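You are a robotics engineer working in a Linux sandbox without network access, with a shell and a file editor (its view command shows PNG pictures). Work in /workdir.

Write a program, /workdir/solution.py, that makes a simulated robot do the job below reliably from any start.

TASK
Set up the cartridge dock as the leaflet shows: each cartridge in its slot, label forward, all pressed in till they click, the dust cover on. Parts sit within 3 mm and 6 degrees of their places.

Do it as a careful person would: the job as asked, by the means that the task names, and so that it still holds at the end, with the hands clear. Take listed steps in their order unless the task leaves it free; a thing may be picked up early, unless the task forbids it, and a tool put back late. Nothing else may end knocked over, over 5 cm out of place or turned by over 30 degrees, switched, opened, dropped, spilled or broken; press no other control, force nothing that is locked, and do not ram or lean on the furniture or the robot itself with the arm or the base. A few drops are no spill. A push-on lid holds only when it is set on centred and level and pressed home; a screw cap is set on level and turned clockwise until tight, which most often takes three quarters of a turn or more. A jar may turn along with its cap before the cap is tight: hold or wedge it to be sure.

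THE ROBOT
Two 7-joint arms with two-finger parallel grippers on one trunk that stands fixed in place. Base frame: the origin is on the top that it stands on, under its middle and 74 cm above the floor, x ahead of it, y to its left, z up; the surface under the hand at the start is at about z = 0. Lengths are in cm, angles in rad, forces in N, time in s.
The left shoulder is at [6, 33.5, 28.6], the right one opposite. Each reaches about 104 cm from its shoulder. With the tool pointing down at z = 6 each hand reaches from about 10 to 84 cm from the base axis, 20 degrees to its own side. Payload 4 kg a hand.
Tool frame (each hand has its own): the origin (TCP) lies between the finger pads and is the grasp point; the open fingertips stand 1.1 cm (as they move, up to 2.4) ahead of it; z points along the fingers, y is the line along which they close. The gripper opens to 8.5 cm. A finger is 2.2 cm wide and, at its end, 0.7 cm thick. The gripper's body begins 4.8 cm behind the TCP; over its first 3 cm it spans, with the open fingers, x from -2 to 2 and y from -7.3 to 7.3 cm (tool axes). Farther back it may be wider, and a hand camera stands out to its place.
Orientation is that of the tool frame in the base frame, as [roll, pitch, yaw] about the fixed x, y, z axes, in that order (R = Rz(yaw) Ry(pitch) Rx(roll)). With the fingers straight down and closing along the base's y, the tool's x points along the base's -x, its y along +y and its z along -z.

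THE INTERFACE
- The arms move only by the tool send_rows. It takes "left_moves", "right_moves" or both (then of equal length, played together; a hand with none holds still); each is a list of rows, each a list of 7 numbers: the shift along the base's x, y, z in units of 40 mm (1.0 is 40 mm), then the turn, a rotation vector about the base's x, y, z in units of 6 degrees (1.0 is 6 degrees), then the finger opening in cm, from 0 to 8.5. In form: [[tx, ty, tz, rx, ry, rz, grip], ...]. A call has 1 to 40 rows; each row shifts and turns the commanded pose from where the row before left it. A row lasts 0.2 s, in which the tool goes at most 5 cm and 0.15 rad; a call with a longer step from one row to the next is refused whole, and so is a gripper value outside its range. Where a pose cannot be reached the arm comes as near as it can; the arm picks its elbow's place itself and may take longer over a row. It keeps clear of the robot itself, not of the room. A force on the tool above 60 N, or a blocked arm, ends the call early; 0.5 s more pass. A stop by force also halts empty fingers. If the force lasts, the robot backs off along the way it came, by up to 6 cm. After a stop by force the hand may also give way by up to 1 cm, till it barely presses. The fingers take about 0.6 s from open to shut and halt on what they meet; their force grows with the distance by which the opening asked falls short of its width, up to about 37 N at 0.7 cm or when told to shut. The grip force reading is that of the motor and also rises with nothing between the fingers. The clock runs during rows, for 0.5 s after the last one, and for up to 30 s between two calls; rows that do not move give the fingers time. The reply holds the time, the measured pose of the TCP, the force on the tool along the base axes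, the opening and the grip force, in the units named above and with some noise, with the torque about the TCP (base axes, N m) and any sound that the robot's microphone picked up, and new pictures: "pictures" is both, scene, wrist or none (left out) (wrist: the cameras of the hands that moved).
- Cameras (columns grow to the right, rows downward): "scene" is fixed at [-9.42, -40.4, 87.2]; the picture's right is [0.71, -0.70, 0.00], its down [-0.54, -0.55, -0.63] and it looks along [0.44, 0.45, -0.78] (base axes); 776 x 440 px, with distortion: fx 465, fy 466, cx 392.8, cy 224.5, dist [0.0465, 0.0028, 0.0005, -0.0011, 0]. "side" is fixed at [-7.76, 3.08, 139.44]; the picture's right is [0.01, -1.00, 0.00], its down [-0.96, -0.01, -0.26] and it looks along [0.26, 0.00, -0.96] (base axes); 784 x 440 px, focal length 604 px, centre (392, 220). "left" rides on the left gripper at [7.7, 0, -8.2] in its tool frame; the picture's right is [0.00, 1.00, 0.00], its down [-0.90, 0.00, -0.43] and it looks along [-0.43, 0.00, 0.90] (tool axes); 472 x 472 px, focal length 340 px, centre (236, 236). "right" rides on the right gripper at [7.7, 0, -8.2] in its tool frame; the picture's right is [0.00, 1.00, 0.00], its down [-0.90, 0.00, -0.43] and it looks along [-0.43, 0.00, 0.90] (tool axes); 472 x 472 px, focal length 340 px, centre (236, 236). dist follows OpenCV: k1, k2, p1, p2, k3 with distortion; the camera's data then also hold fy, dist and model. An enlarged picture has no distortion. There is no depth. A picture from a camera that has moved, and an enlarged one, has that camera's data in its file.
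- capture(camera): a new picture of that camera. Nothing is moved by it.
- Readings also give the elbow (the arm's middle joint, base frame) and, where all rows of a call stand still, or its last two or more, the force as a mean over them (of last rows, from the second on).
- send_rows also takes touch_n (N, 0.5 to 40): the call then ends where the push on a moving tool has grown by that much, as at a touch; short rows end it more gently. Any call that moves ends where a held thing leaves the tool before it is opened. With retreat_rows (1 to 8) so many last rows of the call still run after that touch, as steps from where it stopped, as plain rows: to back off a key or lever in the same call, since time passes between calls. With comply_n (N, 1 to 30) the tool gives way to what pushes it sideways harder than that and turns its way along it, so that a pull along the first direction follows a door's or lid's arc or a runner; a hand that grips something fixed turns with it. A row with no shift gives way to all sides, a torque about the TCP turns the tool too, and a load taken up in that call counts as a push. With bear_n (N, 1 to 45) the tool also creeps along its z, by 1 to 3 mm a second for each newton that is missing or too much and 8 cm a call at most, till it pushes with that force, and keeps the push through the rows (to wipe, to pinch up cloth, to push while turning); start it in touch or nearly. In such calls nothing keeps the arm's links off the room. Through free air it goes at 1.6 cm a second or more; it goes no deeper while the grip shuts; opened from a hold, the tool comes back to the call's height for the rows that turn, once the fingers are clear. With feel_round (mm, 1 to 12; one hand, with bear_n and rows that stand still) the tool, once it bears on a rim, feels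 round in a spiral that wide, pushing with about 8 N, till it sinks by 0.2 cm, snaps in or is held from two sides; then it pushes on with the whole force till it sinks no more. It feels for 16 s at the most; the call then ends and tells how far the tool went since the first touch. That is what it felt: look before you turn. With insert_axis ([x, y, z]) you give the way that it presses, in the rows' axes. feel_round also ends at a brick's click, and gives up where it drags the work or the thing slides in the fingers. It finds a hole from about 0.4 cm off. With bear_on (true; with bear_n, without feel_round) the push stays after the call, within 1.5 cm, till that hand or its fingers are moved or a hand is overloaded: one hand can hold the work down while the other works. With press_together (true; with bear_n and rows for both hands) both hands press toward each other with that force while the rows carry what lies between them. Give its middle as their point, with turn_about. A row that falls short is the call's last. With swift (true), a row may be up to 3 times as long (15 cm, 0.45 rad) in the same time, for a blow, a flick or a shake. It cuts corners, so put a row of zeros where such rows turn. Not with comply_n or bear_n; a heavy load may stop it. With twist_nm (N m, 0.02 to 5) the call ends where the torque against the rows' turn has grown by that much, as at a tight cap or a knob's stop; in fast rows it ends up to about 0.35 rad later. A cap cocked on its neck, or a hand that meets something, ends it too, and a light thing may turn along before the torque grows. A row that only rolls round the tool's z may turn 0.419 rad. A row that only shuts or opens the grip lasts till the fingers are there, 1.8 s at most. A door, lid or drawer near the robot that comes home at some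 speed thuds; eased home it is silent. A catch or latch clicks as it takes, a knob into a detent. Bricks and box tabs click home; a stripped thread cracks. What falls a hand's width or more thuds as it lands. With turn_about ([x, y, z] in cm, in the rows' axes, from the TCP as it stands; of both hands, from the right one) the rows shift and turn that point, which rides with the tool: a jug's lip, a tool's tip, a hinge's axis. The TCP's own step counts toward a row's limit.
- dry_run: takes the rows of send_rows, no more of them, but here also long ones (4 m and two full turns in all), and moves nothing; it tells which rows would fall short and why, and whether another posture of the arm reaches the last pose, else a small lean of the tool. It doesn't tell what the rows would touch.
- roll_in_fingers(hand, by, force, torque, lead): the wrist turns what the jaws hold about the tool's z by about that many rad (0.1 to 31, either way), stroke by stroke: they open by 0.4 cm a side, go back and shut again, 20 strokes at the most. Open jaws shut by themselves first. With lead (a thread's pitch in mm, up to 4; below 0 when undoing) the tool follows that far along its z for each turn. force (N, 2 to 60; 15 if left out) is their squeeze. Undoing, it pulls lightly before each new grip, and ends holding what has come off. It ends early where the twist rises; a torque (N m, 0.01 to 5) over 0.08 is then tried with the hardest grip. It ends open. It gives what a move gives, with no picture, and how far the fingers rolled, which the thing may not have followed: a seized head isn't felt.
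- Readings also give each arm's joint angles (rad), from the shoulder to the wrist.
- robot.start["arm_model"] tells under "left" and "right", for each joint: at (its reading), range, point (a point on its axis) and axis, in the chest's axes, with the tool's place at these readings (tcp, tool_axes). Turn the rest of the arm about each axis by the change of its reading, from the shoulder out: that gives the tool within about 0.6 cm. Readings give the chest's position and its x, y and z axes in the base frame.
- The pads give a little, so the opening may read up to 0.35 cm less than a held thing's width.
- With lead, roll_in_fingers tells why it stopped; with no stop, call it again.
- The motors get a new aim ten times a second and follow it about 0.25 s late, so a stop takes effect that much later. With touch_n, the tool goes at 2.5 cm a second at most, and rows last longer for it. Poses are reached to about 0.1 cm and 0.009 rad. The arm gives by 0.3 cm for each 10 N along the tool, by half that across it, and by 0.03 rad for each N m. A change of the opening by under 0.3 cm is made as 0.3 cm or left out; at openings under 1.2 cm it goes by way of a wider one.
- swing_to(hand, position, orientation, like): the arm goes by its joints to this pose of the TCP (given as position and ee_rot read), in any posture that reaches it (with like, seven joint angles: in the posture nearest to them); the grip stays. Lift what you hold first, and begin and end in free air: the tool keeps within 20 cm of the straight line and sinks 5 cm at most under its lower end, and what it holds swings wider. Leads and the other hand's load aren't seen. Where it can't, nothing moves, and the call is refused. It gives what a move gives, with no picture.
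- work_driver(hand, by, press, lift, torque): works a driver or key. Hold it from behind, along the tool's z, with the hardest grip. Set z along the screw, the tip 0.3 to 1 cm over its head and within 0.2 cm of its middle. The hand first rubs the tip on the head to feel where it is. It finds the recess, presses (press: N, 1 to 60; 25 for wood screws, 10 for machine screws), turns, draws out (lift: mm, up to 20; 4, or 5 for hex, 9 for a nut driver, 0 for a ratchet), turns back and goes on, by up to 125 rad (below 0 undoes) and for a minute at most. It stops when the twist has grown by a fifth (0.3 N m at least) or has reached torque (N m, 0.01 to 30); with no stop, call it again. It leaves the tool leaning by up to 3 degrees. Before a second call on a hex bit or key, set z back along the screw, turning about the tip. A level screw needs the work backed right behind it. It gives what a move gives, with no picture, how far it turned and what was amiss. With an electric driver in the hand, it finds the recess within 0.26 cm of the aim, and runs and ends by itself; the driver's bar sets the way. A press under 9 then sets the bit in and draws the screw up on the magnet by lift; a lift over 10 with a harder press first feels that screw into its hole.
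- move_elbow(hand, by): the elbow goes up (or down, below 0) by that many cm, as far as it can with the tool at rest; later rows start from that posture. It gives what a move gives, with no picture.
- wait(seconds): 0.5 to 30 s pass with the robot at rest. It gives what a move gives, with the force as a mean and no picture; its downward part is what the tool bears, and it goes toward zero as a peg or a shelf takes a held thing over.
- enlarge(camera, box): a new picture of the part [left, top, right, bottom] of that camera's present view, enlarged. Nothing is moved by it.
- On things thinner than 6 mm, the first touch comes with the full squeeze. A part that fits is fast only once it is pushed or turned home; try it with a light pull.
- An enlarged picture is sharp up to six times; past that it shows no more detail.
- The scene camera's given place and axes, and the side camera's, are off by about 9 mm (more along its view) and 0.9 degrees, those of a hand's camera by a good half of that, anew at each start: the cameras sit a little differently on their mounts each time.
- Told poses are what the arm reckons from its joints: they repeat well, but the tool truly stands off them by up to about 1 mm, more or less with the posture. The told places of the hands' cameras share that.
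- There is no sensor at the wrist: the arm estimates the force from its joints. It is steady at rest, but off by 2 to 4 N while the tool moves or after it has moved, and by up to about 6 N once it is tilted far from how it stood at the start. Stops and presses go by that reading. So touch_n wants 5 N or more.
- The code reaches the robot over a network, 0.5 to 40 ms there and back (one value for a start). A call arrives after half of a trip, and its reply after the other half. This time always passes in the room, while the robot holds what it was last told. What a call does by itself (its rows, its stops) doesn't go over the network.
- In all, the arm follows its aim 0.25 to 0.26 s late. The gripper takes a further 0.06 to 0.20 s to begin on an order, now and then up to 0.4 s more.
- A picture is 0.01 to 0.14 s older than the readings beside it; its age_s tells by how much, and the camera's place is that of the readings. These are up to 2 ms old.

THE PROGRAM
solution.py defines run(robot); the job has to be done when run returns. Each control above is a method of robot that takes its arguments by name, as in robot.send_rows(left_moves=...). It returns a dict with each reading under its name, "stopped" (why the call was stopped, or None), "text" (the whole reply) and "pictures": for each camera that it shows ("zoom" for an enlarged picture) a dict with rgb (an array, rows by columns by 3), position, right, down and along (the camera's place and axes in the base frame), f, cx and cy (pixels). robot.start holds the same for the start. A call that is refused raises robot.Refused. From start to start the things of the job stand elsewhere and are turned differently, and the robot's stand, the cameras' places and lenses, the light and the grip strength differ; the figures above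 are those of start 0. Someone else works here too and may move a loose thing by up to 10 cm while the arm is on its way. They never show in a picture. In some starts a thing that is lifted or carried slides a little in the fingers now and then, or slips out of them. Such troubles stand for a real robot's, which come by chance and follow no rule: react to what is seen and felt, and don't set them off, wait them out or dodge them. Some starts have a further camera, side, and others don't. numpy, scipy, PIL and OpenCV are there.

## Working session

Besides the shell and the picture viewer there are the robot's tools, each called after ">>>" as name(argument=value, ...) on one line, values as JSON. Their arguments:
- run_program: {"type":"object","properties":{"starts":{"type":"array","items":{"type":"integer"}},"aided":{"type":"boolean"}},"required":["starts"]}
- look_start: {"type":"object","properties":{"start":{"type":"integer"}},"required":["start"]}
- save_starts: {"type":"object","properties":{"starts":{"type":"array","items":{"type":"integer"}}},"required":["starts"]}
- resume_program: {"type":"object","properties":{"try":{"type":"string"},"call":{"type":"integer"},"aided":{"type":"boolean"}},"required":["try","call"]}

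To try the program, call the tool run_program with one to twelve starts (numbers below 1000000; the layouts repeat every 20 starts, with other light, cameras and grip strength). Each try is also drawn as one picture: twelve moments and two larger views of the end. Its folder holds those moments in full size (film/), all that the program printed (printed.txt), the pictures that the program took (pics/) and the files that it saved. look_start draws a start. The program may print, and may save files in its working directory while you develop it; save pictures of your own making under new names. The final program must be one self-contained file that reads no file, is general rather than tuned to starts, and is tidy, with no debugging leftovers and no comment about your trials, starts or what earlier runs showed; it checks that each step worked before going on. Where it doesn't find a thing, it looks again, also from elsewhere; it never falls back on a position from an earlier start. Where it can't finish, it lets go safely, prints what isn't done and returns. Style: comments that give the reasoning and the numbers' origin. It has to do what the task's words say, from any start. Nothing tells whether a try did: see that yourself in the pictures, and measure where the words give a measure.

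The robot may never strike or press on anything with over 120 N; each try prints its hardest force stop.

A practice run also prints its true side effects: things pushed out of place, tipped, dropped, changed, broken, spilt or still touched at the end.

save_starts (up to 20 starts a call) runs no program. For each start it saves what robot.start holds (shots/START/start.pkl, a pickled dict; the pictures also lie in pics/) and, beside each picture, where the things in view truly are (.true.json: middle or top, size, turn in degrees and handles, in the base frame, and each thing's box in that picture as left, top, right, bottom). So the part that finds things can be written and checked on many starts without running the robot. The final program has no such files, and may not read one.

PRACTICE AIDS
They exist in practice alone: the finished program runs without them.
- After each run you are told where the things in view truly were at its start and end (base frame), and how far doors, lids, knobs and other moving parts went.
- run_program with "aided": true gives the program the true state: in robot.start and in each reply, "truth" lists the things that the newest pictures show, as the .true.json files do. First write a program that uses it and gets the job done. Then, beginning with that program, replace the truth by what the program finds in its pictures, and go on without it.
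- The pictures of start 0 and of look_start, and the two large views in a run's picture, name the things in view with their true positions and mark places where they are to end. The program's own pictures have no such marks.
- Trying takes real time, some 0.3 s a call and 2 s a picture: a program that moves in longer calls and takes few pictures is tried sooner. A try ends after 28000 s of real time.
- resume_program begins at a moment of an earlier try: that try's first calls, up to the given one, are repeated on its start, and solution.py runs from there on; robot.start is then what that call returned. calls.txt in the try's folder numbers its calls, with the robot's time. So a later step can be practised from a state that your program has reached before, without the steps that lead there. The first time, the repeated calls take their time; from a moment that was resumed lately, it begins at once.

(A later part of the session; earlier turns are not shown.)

>>> run_program(starts=[640310,640311,640312,640313,640314,640315,640316,640317,640318,640319])

```text
start 640310: the program ran to its end; ended at 1947 s after 1144 calls; force stops 0; side effects: none; picture: runs/039_start640310/film.png
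truly, at the start (base frame, cm): dust cover middle [41.0, 30.5, 4.3], turned -90.0 degrees; purple design cartridge middle [14.0, -4.6, 1.2], turned 13.0 degrees; yellow design cartridge middle [30.6, -17.4, 1.7], turned 105.0 degrees; green design cartridge middle [29.3, 35.9, 1.7], turned -10.0 degrees; red design cartridge middle [15.6, -9.9, 1.5], turned -76.0 degrees; blue design cartridge middle [15.2, 33.7, 1.4], turned 28.0 degrees; orange design cartridge middle [22.6, 4.3, 1.7], turned 89.0 degrees; link stick middle [22.0, 8.0, 3.2], turned -90.0 degrees; selector knob middle [14.1, -28.6, 0.9], turned 159.0 degrees; dock leaflet middle [59.5, 8.0, 13.3], turned -90.0 degrees; cartridge dock middle [36.0, 8.0, 3.2], turned -90.0 degrees; blue project board middle [32.5, 8.0, 1.0], turned -90.0 degrees
truly, at the end (base frame, cm): dust cover middle [35.9, 10.4, 7.7], turned -90.0 degrees; purple design cartridge middle [38.3, 15.8, 5.7], turned -90.0 degrees; yellow design cartridge middle [38.3, 10.4, 5.7], turned -90.0 degrees; green design cartridge middle [38.3, 5.0, 5.7], turned -90.0 degrees; red design cartridge middle [33.7, 15.8, 5.7], turned -90.0 degrees; blue design cartridge middle [33.7, 10.4, 5.7], turned -90.0 degrees; orange design cartridge middle [33.7, 5.0, 5.7], turned -91.0 degrees; link stick middle [39.0, -1.4, 5.2], turned -90.0 degrees; selector knob middle [33.2, -1.4, 5.3], turned -174.0 degrees
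Setback: the yellow cartridge slipped out of the left hand.
Setback: the yellow cartridge was not found.
Setback: the yellow cartridge was not found.
Setback: the yellow cartridge was not found.
Setback: the yellow cartridge was not found.
Setback: the orange cartridge slipped out of the right hand.
Setback: the orange cartridge slipped out of the right hand.
The dock is set up.

start 640311: the program ran to its end; ended at 923 s after 569 calls; force stops 0; side effects: none; picture: runs/039_start640311/film.png
truly, at the start (base frame, cm): dust cover middle [41.0, 30.5, 4.3], turned -90.0 degrees; purple design cartridge middle [17.9, 27.9, 1.7], turned -168.0 degrees; yellow design cartridge middle [28.1, -7.3, 1.7], turned -103.0 degrees; green design cartridge middle [31.4, 37.1, 1.7], turned 138.0 degrees; red design cartridge middle [15.5, -1.3, 1.5], turned -144.0 degrees; blue design cartridge middle [16.3, 5.8, 1.7], turned 86.0 degrees; orange design cartridge middle [20.3, -13.7, 1.7], turned -104.0 degrees; link stick middle [22.0, 8.0, 3.2], turned -90.0 degrees; selector knob middle [19.4, -20.7, 1.8], turned 25.0 degrees; dock leaflet middle [60.0, 20.5, 13.3], turned -90.0 degrees; cartridge dock middle [36.0, 8.0, 3.2], turned -90.0 degrees; blue project board middle [32.5, 8.0, 1.0], turned -90.0 degrees
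truly, at the end (base frame, cm): dust cover middle [36.0, 10.4, 7.7], turned -90.0 degrees; purple design cartridge middle [38.3, 15.8, 5.8], turned -90.0 degrees; yellow design cartridge middle [38.3, 10.4, 5.7], turned -90.0 degrees; green design cartridge middle [38.3, 5.0, 5.7], turned -90.0 degrees; red design cartridge middle [33.7, 15.9, 5.7], turned -91.0 degrees; blue design cartridge middle [33.7, 10.4, 5.7], turned -90.0 degrees; orange design cartridge middle [33.7, 5.0, 5.7], turned -90.0 degrees; link stick middle [39.0, -1.4, 5.2], turned -90.0 degrees; selector knob middle [33.2, -1.4, 5.3], turned 72.0 degrees
The dock is set up.

start 640312: the program ran to its end; ended at 1007 s after 582 calls; force stops 0; side effects: none; picture: runs/039_start640312/film.png
truly, at the start (base frame, cm): dust cover middle [39.4, 31.9, 4.3], turned -88.0 degrees; purple design cartridge middle [23.0, 26.1, 1.7], turned 58.0 degrees; yellow design cartridge middle [30.9, -23.8, 1.7], turned -58.0 degrees; green design cartridge middle [30.0, 18.6, 1.7], turned 90.0 degrees; red design cartridge middle [26.7, -6.4, 1.7], turned -84.0 degrees; blue design cartridge middle [12.7, 23.9, 0.8], turned -87.0 degrees; orange design cartridge middle [15.4, -8.4, 1.4], turned 164.0 degrees; link stick middle [22.0, 3.0, 3.2], turned -90.0 degrees; selector knob middle [19.8, -24.6, 1.8], turned -132.0 degrees; cartridge dock middle [36.0, 3.0, 3.2], turned -90.0 degrees; blue project board middle [32.5, 3.0, 1.0], turned -90.0 degrees; dock leaflet middle [59.5, 3.0, 13.3], turned -90.0 degrees
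truly, at the end (base frame, cm): dust cover middle [36.0, 5.4, 7.7], turned -90.0 degrees; purple design cartridge middle [38.3, 10.8, 5.7], turned -90.0 degrees; yellow design cartridge middle [38.3, 5.4, 5.7], turned -90.0 degrees; green design cartridge middle [38.3, -0.1, 5.8], turned -89.0 degrees; red design cartridge middle [33.7, 10.8, 5.7], turned -90.0 degrees; blue design cartridge middle [33.7, 5.4, 5.7], turned -90.0 degrees; orange design cartridge middle [33.7, 0.0, 5.7], turned -90.0 degrees; link stick middle [39.0, -6.4, 5.2], turned -90.0 degrees; selector knob middle [33.2, -6.4, 5.3], turned -108.0 degrees
The dock is set up.

start 640313: the program ran to its end; ended at 1035 s after 597 calls; force stops 0; side effects: none; picture: runs/039_start640313/film.png
truly, at the start (base frame, cm): dust cover middle [41.0, 25.5, 4.3], turned -90.0 degrees; purple design cartridge middle [13.8, -1.9, 1.1], turned 101.0 degrees; yellow design cartridge middle [27.6, -6.4, 1.7], turned -5.0 degrees; green design cartridge middle [31.2, 28.8, 1.7], turned -177.0 degrees; red design cartridge middle [25.2, 28.5, 1.7], turned 166.0 degrees; blue design cartridge middle [19.4, 0.2, 1.7], turned 35.0 degrees; orange design cartridge middle [25.0, -25.2, 1.7], turned -114.0 degrees; link stick middle [22.0, 3.0, 3.2], turned -90.0 degrees; selector knob middle [22.9, -33.5, 0.9], turned 68.0 degrees; dock leaflet middle [60.1, 4.7, 13.3], turned -91.0 degrees; cartridge dock middle [36.0, 3.0, 3.2], turned -90.0 degrees; blue project board middle [32.5, 3.0, 1.0], turned -90.0 degrees
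truly, at the end (base frame, cm): dust cover middle [36.1, 5.3, 7.7], turned -90.0 degrees; purple design cartridge middle [38.3, 10.8, 5.7], turned -90.0 degrees; yellow design cartridge middle [38.3, 5.4, 5.7], turned -90.0 degrees; green design cartridge middle [38.3, 0.0, 5.7], turned -90.0 degrees; red design cartridge middle [33.7, 10.8, 5.7], turned -90.0 degrees; blue design cartridge middle [33.7, 5.4, 5.7], turned -90.0 degrees; orange design cartridge middle [33.7, 0.0, 5.7], turned -90.0 degrees; link stick middle [39.0, -6.4, 5.2], turned -90.0 degrees; selector knob middle [33.2, -6.4, 5.3], turned 84.0 degrees
Setback: the dust cover is not where it was.
The dock is set up.

start 640314: the program ran to its end; ended at 973 s after 570 calls; force stops 0; side effects: none; picture: runs/039_start640314/film.png
truly, at the start (base frame, cm): dust cover middle [41.0, 30.5, 4.3], turned -90.0 degrees; purple design cartridge middle [16.8, 22.2, 1.7], turned -118.0 degrees; yellow design cartridge middle [34.5, -16.3, 1.7], turned -109.0 degrees; green design cartridge middle [28.3, 35.4, 1.7], turned 44.0 degrees; red design cartridge middle [21.8, 21.0, 3.7], turned 137.0 degrees; blue design cartridge middle [16.2, 10.2, 1.7], turned -122.0 degrees; orange design cartridge middle [24.0, -5.9, 3.7], turned -170.0 degrees; link stick middle [22.0, 8.0, 3.2], turned -90.0 degrees; selector knob middle [15.5, -29.4, 0.9], turned -111.0 degrees; dock leaflet middle [60.1, 5.3, 13.3], turned -90.0 degrees; cartridge dock middle [36.0, 8.0, 3.2], turned -90.0 degrees; blue project board middle [32.5, 8.0, 1.0], turned -90.0 degrees
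truly, at the end (base frame, cm): dust cover middle [35.9, 10.5, 7.7], turned -90.0 degrees; purple design cartridge middle [38.3, 15.8, 5.7], turned -90.0 degrees; yellow design cartridge middle [38.3, 10.4, 5.7], turned -90.0 degrees; green design cartridge middle [38.3, 5.0, 5.7], turned -90.0 degrees; red design cartridge middle [33.7, 15.8, 5.7], turned -90.0 degrees; blue design cartridge middle [33.7, 10.4, 5.7], turned -90.0 degrees; orange design cartridge middle [33.7, 5.0, 5.7], turned -90.0 degrees; link stick middle [39.0, -1.4, 5.2], turned -90.0 degrees; selector knob middle [33.2, -1.4, 5.3], turned -86.0 degrees
The dock is set up.

start 640315: the program ran to its end; ended at 1243 s after 734 calls; force stops 0; side effects: none; picture: runs/039_start640315/film.png
truly, at the start (base frame, cm): dust cover middle [41.0, 25.5, 4.3], turned -90.0 degrees; purple design cartridge middle [17.5, -11.8, 1.7], turned 153.0 degrees; yellow design cartridge middle [31.0, -13.7, 3.7], turned 169.0 degrees; green design cartridge middle [31.2, 27.5, 1.7], turned -122.0 degrees; red design cartridge middle [16.8, 15.1, 1.7], turned 179.0 degrees; blue design cartridge middle [19.9, 25.7, 1.7], turned -46.0 degrees; orange design cartridge middle [25.4, -31.0, 1.4], turned -162.0 degrees; link stick middle [22.0, 3.0, 3.2], turned -90.0 degrees; selector knob middle [23.0, -24.5, 1.8], turned -90.0 degrees; dock leaflet middle [59.5, 3.0, 13.3], turned -90.0 degrees; cartridge dock middle [36.0, 3.0, 3.2], turned -90.0 degrees; blue project board middle [32.5, 3.0, 1.0], turned -90.0 degrees
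truly, at the end (base frame, cm): dust cover middle [36.0, 5.4, 7.7], turned -90.0 degrees; purple design cartridge middle [38.3, 10.8, 5.7], turned -90.0 degrees; yellow design cartridge middle [38.3, 5.4, 5.7], turned -90.0 degrees; green design cartridge middle [38.3, 0.0, 5.7], turned -90.0 degrees; red design cartridge middle [33.7, 10.8, 5.7], turned -90.0 degrees; blue design cartridge middle [33.7, 5.4, 5.7], turned -89.0 degrees; orange design cartridge middle [33.7, 0.0, 5.7], turned -90.0 degrees; link stick middle [39.0, -6.4, 5.2], turned -90.0 degrees; selector knob middle [33.2, -6.4, 5.3], turned -74.0 degrees
Setback: the purple cartridge slipped out of the left hand.
Setback: the purple cartridge slipped out of the right hand.
Setback: the green cartridge is not where it was.
Setback: the dust cover slipped out of the left hand.
Setback: the dust cover slipped out of the left hand.
The dock is set up.

start 640316: the program ran to its end; ended at 1113 s after 644 calls; force stops 0; side effects: none; picture: runs/039_start640316/film.png
truly, at the start (base frame, cm): dust cover middle [41.4, 23.3, 4.3], turned -93.0 degrees; purple design cartridge middle [14.0, 16.5, 1.3], turned 149.0 degrees; yellow design cartridge middle [34.2, -31.3, 1.7], turned -126.0 degrees; green design cartridge middle [30.5, 28.1, 1.7], turned 105.0 degrees; red design cartridge middle [18.3, 13.3, 1.7], turned 3.0 degrees; blue design cartridge middle [15.3, 22.0, 1.5], turned -140.0 degrees; orange design cartridge middle [14.5, -21.7, 1.3], turned -65.0 degrees; link stick middle [22.0, -2.0, 3.2], turned -90.0 degrees; selector knob middle [21.6, -31.9, 1.8], turned -176.0 degrees; dock leaflet middle [59.5, -2.0, 13.3], turned -90.0 degrees; cartridge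 dock middle [36.0, -2.0, 3.2], turned -90.0 degrees; blue project board middle [32.5, -2.0, 1.0], turned -90.0 degrees
truly, at the end (base frame, cm): dust cover middle [35.9, 0.4, 7.7], turned -91.0 degrees; purple design cartridge middle [38.2, 5.8, 5.7], turned -90.0 degrees; yellow design cartridge middle [38.2, 0.4, 5.7], turned -90.0 degrees; green design cartridge middle [38.2, -5.0, 5.7], turned -90.0 degrees; red design cartridge middle [33.7, 5.8, 5.7], turned -90.0 degrees; blue design cartridge middle [33.6, 0.5, 5.7], turned -90.0 degrees; orange design cartridge middle [33.6, -5.0, 5.7], turned -91.0 degrees; link stick middle [38.8, -11.4, 5.2], turned -91.0 degrees; selector knob middle [33.0, -11.3, 5.3], turned -166.0 degrees
The dock is set up.

start 640317: the program ran to its end; ended at 1079 s after 617 calls; force stops 0; side effects: none; picture: runs/039_start640317/film.png
truly, at the start (base frame, cm): dust cover middle [39.9, 32.2, 4.3], turned 86.0 degrees; purple design cartridge middle [25.6, 4.2, 1.7], turned 108.0 degrees; yellow design cartridge middle [30.3, -19.2, 1.7], turned -70.0 degrees; green design cartridge middle [27.7, 24.2, 1.7], turned -121.0 degrees; red design cartridge middle [17.4, 20.8, 1.7], turned -35.0 degrees; blue design cartridge middle [25.5, 36.7, 1.7], turned 37.0 degrees; orange design cartridge middle [25.3, -5.2, 1.7], turned 168.0 degrees; link stick middle [22.0, 8.0, 3.2], turned -90.0 degrees; selector knob middle [15.5, -24.1, 1.4], turned 112.0 degrees; dock leaflet middle [59.5, 8.0, 13.3], turned -90.0 degrees; cartridge dock middle [36.0, 8.0, 3.2], turned -90.0 degrees; blue project board middle [32.5, 8.0, 1.0], turned -90.0 degrees
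truly, at the end (base frame, cm): dust cover middle [36.0, 10.4, 7.7], turned 90.0 degrees; purple design cartridge middle [38.3, 15.7, 5.8], turned -90.0 degrees; yellow design cartridge middle [38.3, 10.4, 5.7], turned -90.0 degrees; green design cartridge middle [38.3, 5.0, 5.7], turned -90.0 degrees; red design cartridge middle [33.7, 15.8, 5.7], turned -90.0 degrees; blue design cartridge middle [33.7, 10.4, 5.7], turned -90.0 degrees; orange design cartridge middle [33.7, 5.0, 5.7], turned -90.0 degrees; link stick middle [39.0, -1.4, 5.2], turned -90.0 degrees; selector knob middle [33.2, -1.4, 5.3], turned -176.0 degrees
Setback: the yellow cartridge is not where it was.
The dock is set up.

start 640318: the program ran to its end; ended at 948 s after 568 calls; force stops 0; side effects: none; picture: runs/039_start640318/film.png
truly, at the start (base frame, cm): dust cover middle [41.0, 30.5, 4.3], turned -90.0 degrees; purple design cartridge middle [14.4, -7.2, 1.2], turned -72.0 degrees; yellow design cartridge middle [35.8, -18.6, 1.7], turned -93.0 degrees; green design cartridge middle [26.9, 32.5, 1.7], turned 23.0 degrees; red design cartridge middle [19.3, 3.5, 1.7], turned -81.0 degrees; blue design cartridge middle [19.3, 33.3, 1.7], turned 77.0 degrees; orange design cartridge middle [24.8, -5.9, 1.7], turned -99.0 degrees; link stick middle [22.0, 8.0, 3.2], turned -90.0 degrees; selector knob middle [17.1, -23.0, 1.8], turned 89.0 degrees; dock leaflet middle [59.7, 10.4, 13.3], turned -90.0 degrees; cartridge dock middle [36.0, 8.0, 3.2], turned -90.0 degrees; blue project board middle [32.5, 8.0, 1.0], turned -90.0 degrees
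truly, at the end (base frame, cm): dust cover middle [35.9, 10.3, 7.7], turned -90.0 degrees; purple design cartridge middle [38.3, 15.8, 5.7], turned -90.0 degrees; yellow design cartridge middle [38.3, 10.4, 5.7], turned -90.0 degrees; green design cartridge middle [38.3, 5.0, 5.7], turned -90.0 degrees; red design cartridge middle [33.7, 15.8, 5.7], turned -90.0 degrees; blue design cartridge middle [33.7, 10.4, 5.7], turned -90.0 degrees; orange design cartridge middle [33.7, 5.0, 5.7], turned -90.0 degrees; link stick middle [39.1, -1.4, 5.2], turned -90.0 degrees; selector knob middle [33.2, -1.4, 5.3], turned 124.0 degrees
The dock is set up.

start 640319: the program ran to its end; ended at 1002 s after 597 calls; force stops 0; side effects: none; picture: runs/039_start640319/film.png
truly, at the start (base frame, cm): dust cover middle [46.4, 39.2, 4.1], turned -93.0 degrees; purple design cartridge middle [17.5, -16.0, 1.7], turned -119.0 degrees; yellow design cartridge middle [33.1, -20.8, 1.7], turned -124.0 degrees; green design cartridge middle [30.8, 34.8, 1.7], turned -6.0 degrees; red design cartridge middle [18.0, 21.5, 1.7], turned 129.0 degrees; blue design cartridge middle [14.9, 27.4, 1.3], turned -178.0 degrees; orange design cartridge middle [19.9, 14.6, 3.7], turned -58.0 degrees; link stick middle [22.0, 8.0, 3.2], turned -90.0 degrees; selector knob middle [15.5, -25.1, 1.4], turned 34.0 degrees; dock leaflet middle [59.5, 8.0, 13.3], turned -90.0 degrees; cartridge dock middle [36.0, 8.0, 3.2], turned -90.0 degrees; blue project board middle [32.5, 8.0, 1.0], turned -90.0 degrees
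truly, at the end (base frame, cm): dust cover middle [36.0, 10.3, 7.7], turned -90.0 degrees; purple design cartridge middle [38.3, 15.8, 5.7], turned -90.0 degrees; yellow design cartridge middle [38.3, 10.4, 5.7], turned -90.0 degrees; green design cartridge middle [38.3, 5.0, 5.7], turned -90.0 degrees; red design cartridge middle [33.7, 15.8, 5.7], turned -90.0 degrees; blue design cartridge middle [33.7, 10.4, 5.7], turned -90.0 degrees; orange design cartridge middle [33.7, 5.0, 5.7], turned -90.0 degrees; link stick middle [39.0, -1.4, 5.2], turned -90.0 degrees; selector knob middle [33.2, -1.4, 5.3], turned 65.0 degrees
The dock is set up.
```

```bash
cd /workdir; export OMP_NUM_THREADS=1 OPENBLAS_NUM_THREADS=1; ls runs/039_start640310/pics/*.png | xargs -n1 basename | sed 's/.png//; s/_left/l/; s/_right/r/' | tr '\n' ' ' | cut -c1-1100; python - <<'E'
import cv2,glob,numpy as np
f=sorted(glob.glob('runs/039_start640310/pics/*.png'),key=lambda x:int(x.split('/')[-1].split('_')[0]))
f=[x for x in f if 130<int(x.split('/')[-1].split('_')[0])][:30]
ims=[]
for x in f:
    im=cv2.resize(cv2.imread(x),(280,280),interpolation=cv2.INTER_AREA); cv2.putText(im,x.split('/')[-1],(4,16),0,.5,(0,255,255),1); ims.append(im)
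cv2.imwrite('tmp/m.png',np.vstack([np.hstack(ims[i:i+6]) for i in range(0,30,6)]))
E
```

```text
000l 000r 000_scene 000_side 006l 010l 013l 017l 022r 026r 029r 033r 036r 040r 046r 053l 057l 062l 069r 073r 078r 086l 089l 1002l 1005l 1009l 1012l 1015l 1019l 1022l 1035r 1038r 104r 1054l 1059r 1071l 1074l 1077l 1084r 1087r 108r 1097r 1108r 1111r 1115r 1121l 1124l 1136l 1147l 1150l 1153l 1156l 1160l 1163l 1167l 1170l 1183r 1187l 1200l 1203l 1206l 130l 135r 148r 151r 154r 159r 162r 179l 182l 200r 203r 206r 209r 213r 216r 221l 225l 228l 231l 236r 239r 242r 245r 249r 252r 255r 259l 263l 266l 269l 272l 275l 278l 283r 286r 289r 292r 296r 300r 303r 309l 312l 315l 318l 323r 326r 329r 332r 335r 339r 342r 345r 348r 351r 355l 359l 362l 365l 368l 371l 374l 379r 382r 385r 388r 391r 394r 397r 401r 404r 407r 413l 416l 419l 423l 427r 430r 433r 436r 439r 443r 446r 449r 452r 455r 459l 462l 465l 469l 472l 475l 478l 482r 485r 488r 491r 494r 498r 501r 504r 507r 510r 516l 520l 523l 526l 530r 533r 536r 539r 542r 546r 549r 552r 555r 558r 562l 565l 568l 571l 574l 578l 581l 585r 588r 591r 594r 597r 600r 603r 607r 610r 613r 619l 622l 625l 628l 632r 635r 639r 642r 645r 648r 651r 655r 658r 673l 676l 690r 693l 
```

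View /workdir/tmp/m.png

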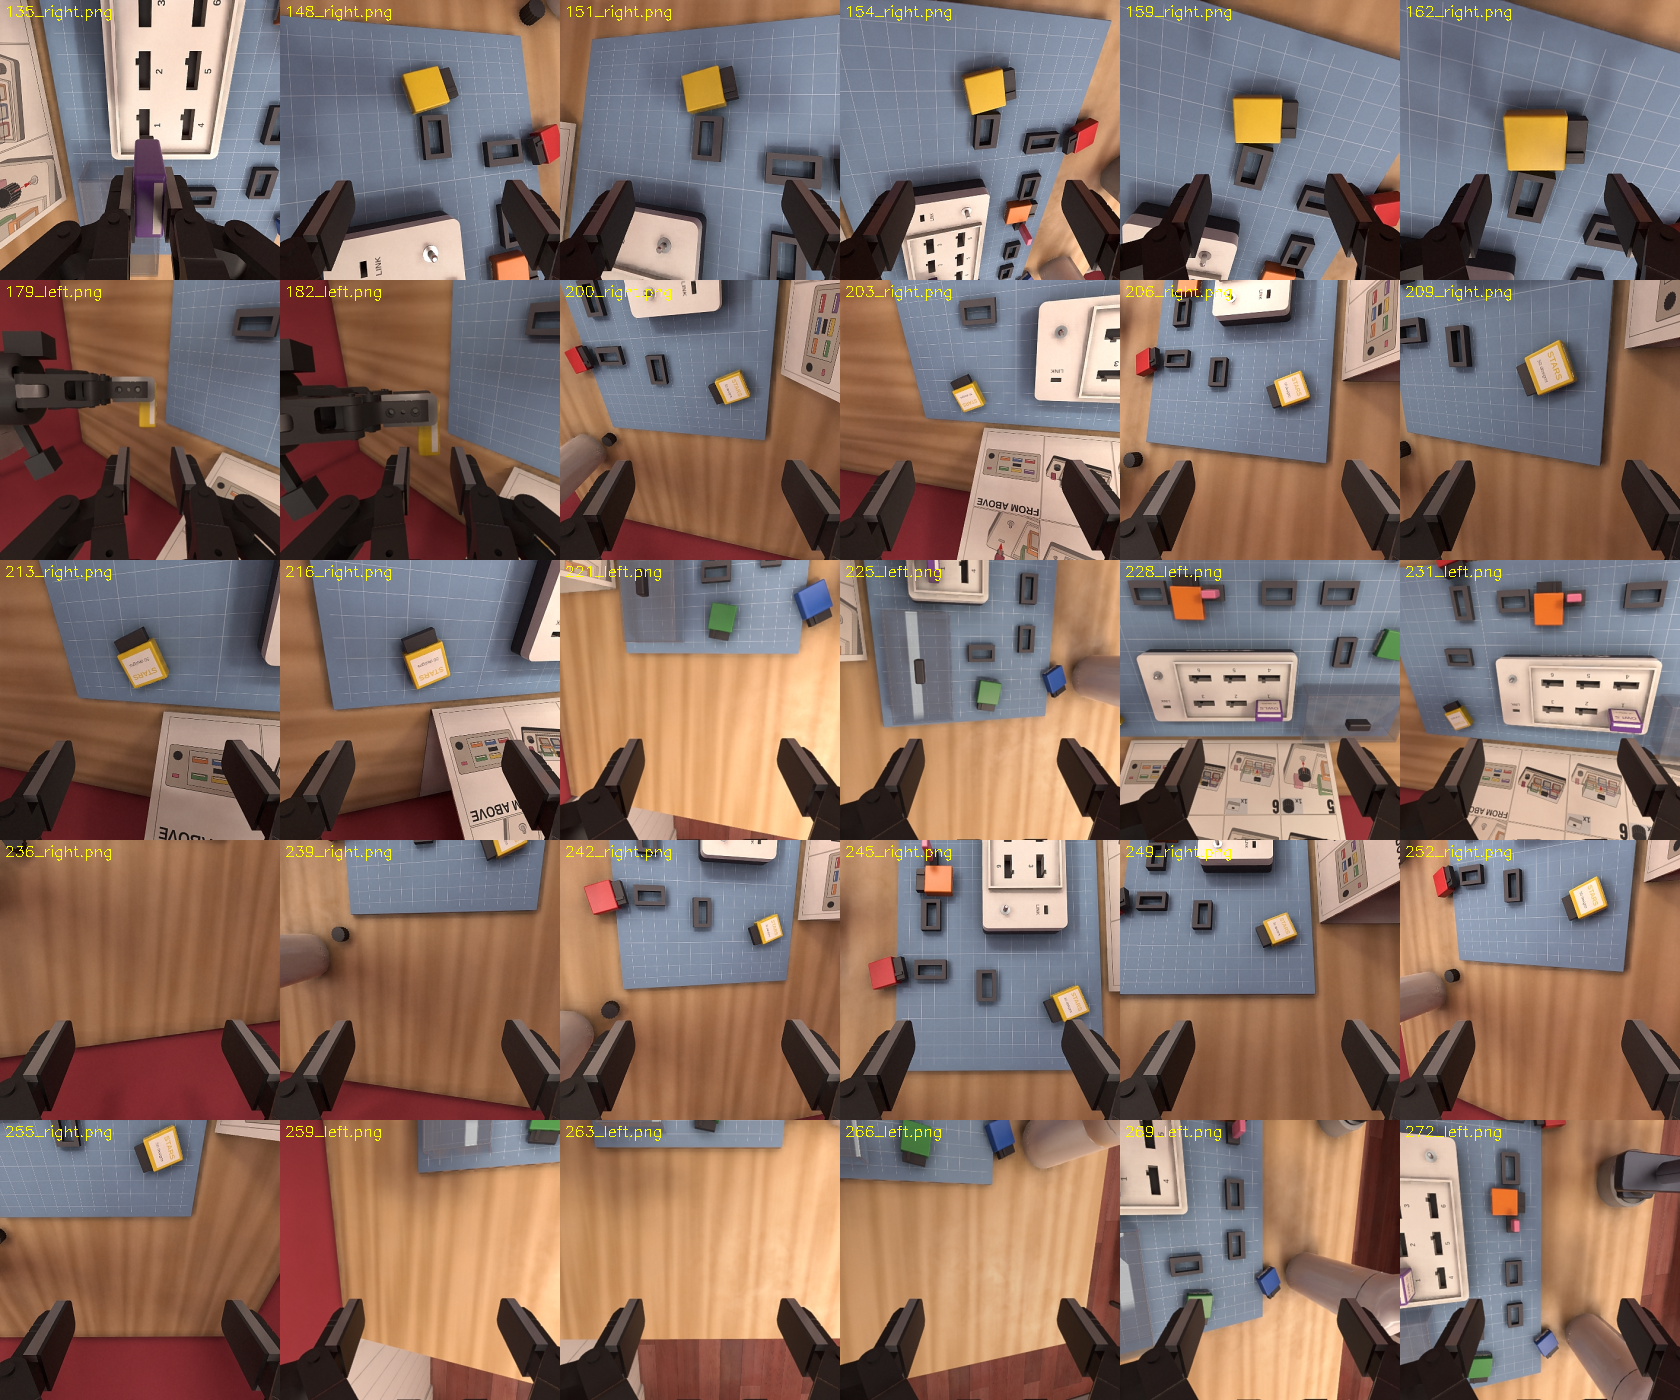

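```bash
cd /workdir; cat src/60_scene.py
```

```text
# ----------------------------------------------------------------------------- finding things
def table_grid(step, z):
    """Points over all of the table that the hands can reach."""
    x, y = np.meshgrid(np.arange(4, 66, step), np.arange(-59, 60, step), indexing="ij")
    return np.stack([x, y, np.full(x.shape, z)], axis=-1)


def unexplained(view, things):
    """The pixels of a view that show neither the robot nor one of these things; the bare deck counts as free."""
    mask = np.ones_like(view.clear)
    solids = [(thing.pose @ solid.box[0], solid.size, thing.name == "dock" and solid is thing.body)
              for thing in things for solid in thing.solids if solid.tone != "glass"]
    for T, size, free in sorted(solids + [(*box, False) for box in ROOM[3:]], key=lambda solid: solid[0][2, 3]):
        points = apply(T, corners((0, 0, 0), np.add(size, -0.2 if free else 0.2)))
        if view.depth(points).min() > 1:
            view.paint(mask, points, int(free))
    return mask & view.clear


def match_plan(views, tone, z, step, weight, radius, yaws, known=()):
    """Lays a pattern, weight(x, y), on the views as seen from above at the height z.

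    Gives the best score at each grid point (1 is a full match), and the poses that go with them.
    """
    grid = table_grid(step, z)
    total, count = np.zeros((2,) + grid.shape[:2], np.float32)
    for view in views:
        pixels = view.project(grid)
        seen = view.sample(unexplained(view, known), pixels)
        total += seen * (2 * view.sample(view.tone(tone), pixels) - 1)
        count += seen
    plan, n = total / np.maximum(count, 1), int(radius / step)
    around = np.stack([*np.mgrid[-n:n + 1, -n:n + 1] * step, np.zeros((2 * n + 1,) * 2)], axis=-1)
    scores = []
    for yaw in yaws:
        kernel = weight(*np.moveaxis(apply(turn(Z, -yaw), around), -1, 0)[:2]).astype(np.float32)
        scores.append(cv2.filter2D(plan, -1, kernel / np.abs(kernel).sum(), borderType=cv2.BORDER_CONSTANT))
    best = np.argmax(scores, axis=0)
    return np.max(scores, axis=0), lambda i: shift(grid.reshape(-1, 3)[i]) @ turn(Z, yaws[best.flat[i]])


def beyond(x, y, size):
    """How far points lie outside a rectangle round the origin; below 0 they are inside."""
    return np.maximum(np.abs(x) - size[0] / 2, np.abs(y) - size[1] / 2)


def blobs(views, masks, part, count):
    """The places on and over the table where the views agree on a patch of the part's material."""
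    grid = np.array([table_grid(0.7, z) for z in np.arange(0.7, 11.5, 0.7)])
    total, seen = np.zeros((2,) + grid.shape[:3], np.float32)
    for view, mask in zip(views, masks):
        width = 0.3 * part.body.size.max() * view.f / max(view.eye[2] - 2, 12) / 4
        patch = ramp(view.tone(part.body.tone), 0.5, 1) * mask
        patch = cv2.resize(patch, None, fx=0.25, fy=0.25, interpolation=cv2.INTER_AREA)
        response = cv2.GaussianBlur(patch, (0, 0), width) - cv2.GaussianBlur(patch, (0, 0), 2.5 * width)
        pixels = view.project(grid)
        there = view.sample(view.clear, pixels)
        total += there * np.sqrt(np.maximum(view.sample(response, (pixels - 1.5) / 4), 0))
        seen += there
    score = total / (seen + 0.7)
    tops = np.flatnonzero((score == ndimage.maximum_filter(score, (9, 7, 7))) & (score > 0.1))
    return grid.reshape(-1, 3)[tops[np.argsort(-score.flat[tops])[:count]]]


# Poses to start a fit from: each face up, level or leaning by 30 degrees, at every 15 degrees round.
ATTITUDES = np.array([turn(Z, yaw) @ lean @ face for face in (np.eye(4), turn(X, 90), turn(Y, 90))
                      for lean in (np.eye(4), turn(X, 30), turn(X, -30), turn(Y, 30), turn(Y, -30))
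                      for yaw in range(0, 180, 15)])


def unlike(part, poses, count):
    """The first few poses whose bodies point in different directions, by 25 degrees or more."""
    size = part.body.size
    axes = poses[:, :3, :3][..., np.abs(np.log(size / np.median(size))) > 0.1]
    chosen, left = [], np.ones(len(poses), bool)
    while left.any() and len(chosen) < count:
        chosen.append(left.argmax())
        left &= np.abs((axes * axes[chosen[-1]]).sum(axis=1)).min(axis=1) < 0.9
    return poses[chosen]


class Scene:
    """What is known of the things on the table."""

    def __init__(self, arms):
        self.parts, self.holders = make_parts(), []
        self.knob, self.cover = self.parts[-2:]
        self.dock, self.board, self.leaflet = make_dock(), make_board(), make_leaflet()
        self.calibration = Calibration(self.dock, arms)

    def things(self, without=()):
        return [thing for thing in [self.dock, self.board, self.leaflet, *self.holders, *self.parts]
                if thing.pose is not None and thing not in without]

    def loose(self):
        return [part for part in self.parts if part.seat is None and part.arm is None]

    def boxes(self, without=(), opaque=False):
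        return [box for thing in self.things(without) for box in thing.boxes(opaque=opaque)]

    def near(self, place, distance, without=(), opaque=False):
        return [box for box in self.boxes(without, opaque) if gap_to_boxes(as_balls(place), [box]) < distance]

    def blockers(self, thing, T):
        """The boxes that may hide a part of this thing from a camera above."""
        return self.near(T[:3, 3], 6 + np.linalg.norm(thing.vertices, axis=1).max(), (thing, self.board), opaque=True)

    def move_dock(self, T):
        self.dock.pose = T
        for part in self.parts:
            if part.seat is not None:
                part.pose = T @ part.seat

    def find_dock(self, views, near=None):
        """The white deck with its six slots, which lie off its middle and so tell which way round it stands."""
        def pattern(x, y):
            slot = np.min([beyond(x - sx, y - sy, (1.1, 3.5)) for sx, sy, _ in SLOTS], axis=0) < 0
            out = beyond(x, y, self.dock.body.size)
            return np.select([slot, out < 0, out < 2], [-3, 1, -1])

        yaws = np.arange(0, 360, 5) if near is None else [yaw_of(near)]
        scores, place = match_plan(views, "white", DECK, 0.4, pattern, 17, yaws)
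        if near is not None:
            scores *= np.linalg.norm(table_grid(0.4, DECK) - near[:3, 3], axis=-1) < 4.5
        return place(scores.argmax()) if scores.max() > 0.3 else None

    def sight_dock(self, views, near):
        """For each view that shows the dock well: the pose at which it does."""
        sightings = {}
        for view in views:
            if (T := self.find_dock([view], near)) is not None:
                T = fit(self.dock, T, [view], (1.2, 0.9, 0.6, 0.4, 0.3))
                if support(self.dock, T, [view])[0] > 0.6:
                    sightings[view] = T
        return sightings

    def follow_dock(self, view, T, reaches):
        """Looks for the dock near the pose T, and learns from the sight of it. Tells whether it showed well."""
        blockers = [(T @ np.linalg.solve(self.dock.pose, box[0]), box[1]) if part.seat is not None else box
                    for part in self.parts if part.pose is not None for box in part.boxes(opaque=True)]
        T = fit(self.dock, T, [view], reaches, blockers, FLAT)
        share, count = support(self.dock, T, [view], blockers)
        if share < 0.6 or count < 50:
            return False
        # The dock stands loose; more than this is beyond any error of the arm.
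        if np.greater(apart(T, self.dock.pose), (0.5, 2)).any():
            self.dock.pose = T
            self.calibration.doubt_dock(1.0)
        self.calibration.learn({view: T}, (0.15,), blockers)
        self.move_dock(self.dock.pose)
        return True

    def find_board(self, views):
        def pattern(x, y):
            out = beyond(x, y, self.board.body.size)
            return -np.sign(out) * (np.abs(out) < 3)

        scores, place = match_plan(views, "board", BOARD_TOP, 0.6, pattern, 42, np.arange(-90, 90, 3))
        self.board.pose = fit(self.board, place(scores.argmax()), views, (1.5, 0.8, 0.4, 0.2), self.dock.boxes(), FLAT)

    def off_board(self, place):
        """How far a place lies outside the board's edge; below 0 it is on the board."""
        return beyond(*apply(np.linalg.inv(self.board.pose), place)[:2], self.board.body.size)

    def find_leaflet(self, views):
        """It stands beyond the board and leans back by 27 degrees."""
        poses = np.array([shift((x, y, 0)) @ turn(Y, 27) for x in np.arange(46, 56, 2) for y in np.arange(-30, 40, 2)])
        gain, seen = evidence(self.leaflet, poses, views)
        T = fit(self.leaflet, poses[(gain + seen / 2).argmax()], views, (3, 3, 2, 1.5, 0.8, 0.4), free=FLAT)
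        self.leaflet.pose = T if support(self.leaflet, T, views)[0] > 0.3 else None

    def find_holders(self, views):
        """The black frames that are fixed square on the board: one size for cartridges and one for the stick."""
        # The knob, and the plug of a lying part, can pass for a holder; a standing part has its plug in one.
        filled = [box for part in self.loose() if part.pose is not None
                  for box in part.boxes()[:1 if part.pose[2, 2] > 0.7 else None]]

        def vacant(T):
            return gap_to_boxes(as_balls(T[:3, 3] - 0.4 * Z), filled) > 0

        def plain(thing, T, blockers):
            T = fit(thing, T, views, (0.5, 0.3, 0.2), blockers, free=(0, 1))
            share, count = support(thing, T, views, blockers)
            return share * (count > 40 and evidence(thing, T[None], views, blockers)[0][0] > 0), T

        self.holders = [holder for holder in self.holders if vacant(holder.pose) and not self.missing(holder, views)]
        yaw = yaw_of(self.board.pose)
        for size in ((2.8, 4.8), (1.9, 2.8)):
            def pattern(x, y):
                out = beyond(x, y, size)
                return np.select([out < -0.9, out < -0.7, out < 0, out < 0.7], [-1, 0, 1, -0.5])

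            known = self.things((self.board, self.leaflet))
            scores, place = match_plan(views, "black", HOLDER_TOP, 0.2, pattern, 3.6, (yaw, yaw + 90), known)
            tops = np.flatnonzero((scores == ndimage.maximum_filter(scores, 13)) & (scores > 0.15))
            for top in tops[np.argsort(-scores.flat[tops])][:12]:
                holder, T = make_holder(size), place(top)
                if (vacant(T) and self.off_board(T[:3, 3]) < -1
                        and all(apart(T, other.pose)[0] > 2.5 for other in self.holders)):
                    blockers = self.blockers(holder, T)
                    share, holder.pose = plain(holder, T, blockers)
                    knobs = shift(-0.2 * Z) @ T, shift(0.25 * Z) @ T @ turn(Y, 90)      # upright, and on its side
                    if share > 0.5 and all(share > plain(self.knob, knob, blockers)[0] for knob in knobs):
                        self.holders.append(holder)

    def missing(self, thing, views):
        """Whether the views show the thing's place plainly, and the thing is not there."""
        (gain,), (seen,) = evidence(thing, thing.pose[None], views, self.blockers(thing, thing.pose))
        return seen > 0.6 * np.sort(thing.body.size)[:2].prod() and gain < -0.8 * seen

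    def settle(self, part, views, blockers):
        """A part that lies all but level on the board or the table does so exactly, which the pictures can't tell."""
        T = part.pose
        up = max(np.vstack([T[:3, :3].T, -T[:3, :3].T]), key=lambda axis: axis[2])
        level = pose(Rot.align_vectors([Z], [up])[0].as_matrix() @ T[:3, :3], T[:3, 3])
        drop = part.lowest(level) - BOARD_TOP * (self.off_board(T[:3, 3]) < 0)
        if angle_between(up, Z) < 4.5 and abs(drop) < 0.3:
            part.pose = fit(part, shift(-drop * Z) @ level, views, (0.3, 0.2, 0.15), blockers, FLAT)

    def turn_right(self, part, T, views, blockers):
        """Of the poses that give the same outline, the one that the plug, label or hole speaks for."""
        poses = T @ part.twins
        gain, seen = evidence(part, poses, views, blockers)
        # Bare metal mirrors what is round it, so on the white deck only its outline gives it away.
        for solid, view in itertools.product(part.solids, views):
            if solid.tone == "metal":
                gain += [0.7 * sharpness(view, apply(T, solid.vertices), blockers + part.boxes(T)[:1]) for T in poses]
        # Where the pictures leave it open, the part is taken to stand upright, and turned as in the dock.
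        score = gain + seen.max() * (0.004 * poses[:, 2, 2] + 0.002 * poses[:, :3, 0] @ self.dock.pose[:3, 0])
        return poses[(score - 99 * (part.lowest(poses) < -1.5)).argmax()]

    def rate(self, part, T, views, blockers):
        """How well a pose explains the views; 0 if the part is not plainly there."""
        (gain,), (seen,) = evidence(part, T[None], views, blockers)
        share, count = support(part, T, views, blockers)
        return (gain + seen / 2) * share if share > 0.45 and count > 15 and gain > 0 and part.lowest(T) > -0.7 else 0

    def examine(self, part, centre, views):
        """The best pose for a part near this centre, and its rating."""
        blockers = self.blockers(part, shift(centre))
        nearest = sorted(views, key=lambda view: view.depth(centre))[:4]
        # A rough match of the colours comes first: the attitudes in turn with the place.
        for step in (0.7, 0.35):
            poses = (shift(centre) @ ATTITUDES[:, None] @ part.twins).reshape(-1, 4, 4)
            gain = evidence(part, poses, nearest)[0] + 3 * poses[:, 2, 2] - 99 * (part.lowest(poses) < -1.5)
            poses = poses[np.argsort(-gain)]
            level = np.abs(poses[:, 2, :3]).max(axis=1) > 0.99
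            poses = np.vstack([unlike(part, poses[level], 3), unlike(part, poses[~level], 3)])
            poses = np.array([shift(d) for d in itertools.product((-step, 0, step), repeat=3)]) @ poses[:, None]
            gain = evidence(part, poses.reshape(-1, 4, 4), nearest)[0].reshape(len(poses), -1)
            poses = poses[np.arange(len(poses)), gain.argmax(axis=1)]
            centre = poses[gain.max(axis=1).argmax(), :3, 3]
        poses = [fit(part, T, views, (0.8,), blockers, free=(0, 1, 2)) for T in poses]
        if part.pose is not None and np.linalg.norm(part.pose[:3, 3] - centre) < 2:
            poses.append(part.pose)
        best, rating = None, 0
        for T in poses:
            T = self.turn_right(part, fit(part, T, views, (0.8, 0.6, 0.5, 0.4), blockers), views, blockers)
            T = fit(part, T, views, (0.3, 0.2, 0.2), blockers)
            if (new := self.rate(part, T, views, blockers)) > rating:
                best, rating = T, new
        return best, rating

    def search(self, part, views):
        """Looks for a part all over these views. Gives the likely places if it was not found."""
        black = part.body.tone == "black"
        known = [thing for thing in self.things((part, self.board)) if black or thing in self.parts]
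        centres = list(blobs(views, [unexplained(view, known) for view in views], part, 4 if black else 2))
        # The leaflet shows the parts as well.
        drawn = self.leaflet.boxes() if self.leaflet.pose is not None else []
        centres = [centre for centre in centres if gap_to_boxes(as_balls(centre, 0.4), drawn) > 0]
        if part.pose is not None:
            centres.sort(key=lambda centre: np.linalg.norm(centre - part.pose[:3, 3]) > 2.5)
            if not self.missing(part, views):
                centres = [centre for centre in centres if np.linalg.norm(centre - part.pose[:3, 3]) < 2.5][:1]
                centres.append(part.pose[:3, 3])
        found, ground = [], [TABLE, *self.boxes((part,))]
        bulk = [TABLE, *(box for box in self.boxes((part, *self.holders), opaque=True) if min(box[1]) > 0.7)]
        for centre in centres:
            showing = [view for view in views if view.sees(centre + corners((0, 0, 0), 2)).mean() > 0.3]
            T, rating = self.examine(part, centre, showing) if len(showing) > 1 else (None, 0)
            # A true find rests on something, and is not sunk into it as a shadow would be.
            if (rating and gap_to_boxes(as_balls(T[:3, 3], 0.2), drawn) > 0
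                    and gap_to_boxes(as_balls(apply(T, part.vertices)), ground) < 0.7
                    and gap_to_boxes(as_balls(T[:3, 3], part.body.size.min() / 2), bulk) > -0.45):
                found.append((rating / len(showing), T, showing))
                if part.pose is not None and apart(T, part.pose)[0] < 1:
                    break
        if found:
            _, part.pose, part.views = max(found, key=lambda find: find[0])
            return []
        if part.pose is not None and self.missing(part, views):
            part.pose, part.hint = None, part.pose[:3, 3]
        return centres

    def review(self, views, target=None):
        """Brings the loose parts up to date, all of them or those round a target. Gives places for the unfound."""
        # Black things come last, as plugs and holders have to be told from them; the cover's handle before the knob.
        places = {}
        for black in (False, True):
            for part in self.loose()[::-1]:
                if (part.body.tone == "black") == black and (
                        target is None or part.pose is None or np.linalg.norm(part.pose[:3, 3] - target) < 11
                        or self.missing(part, views)):
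                    places[part] = self.search(part, views)
            if not black:
                self.find_holders(views)
        return places
```

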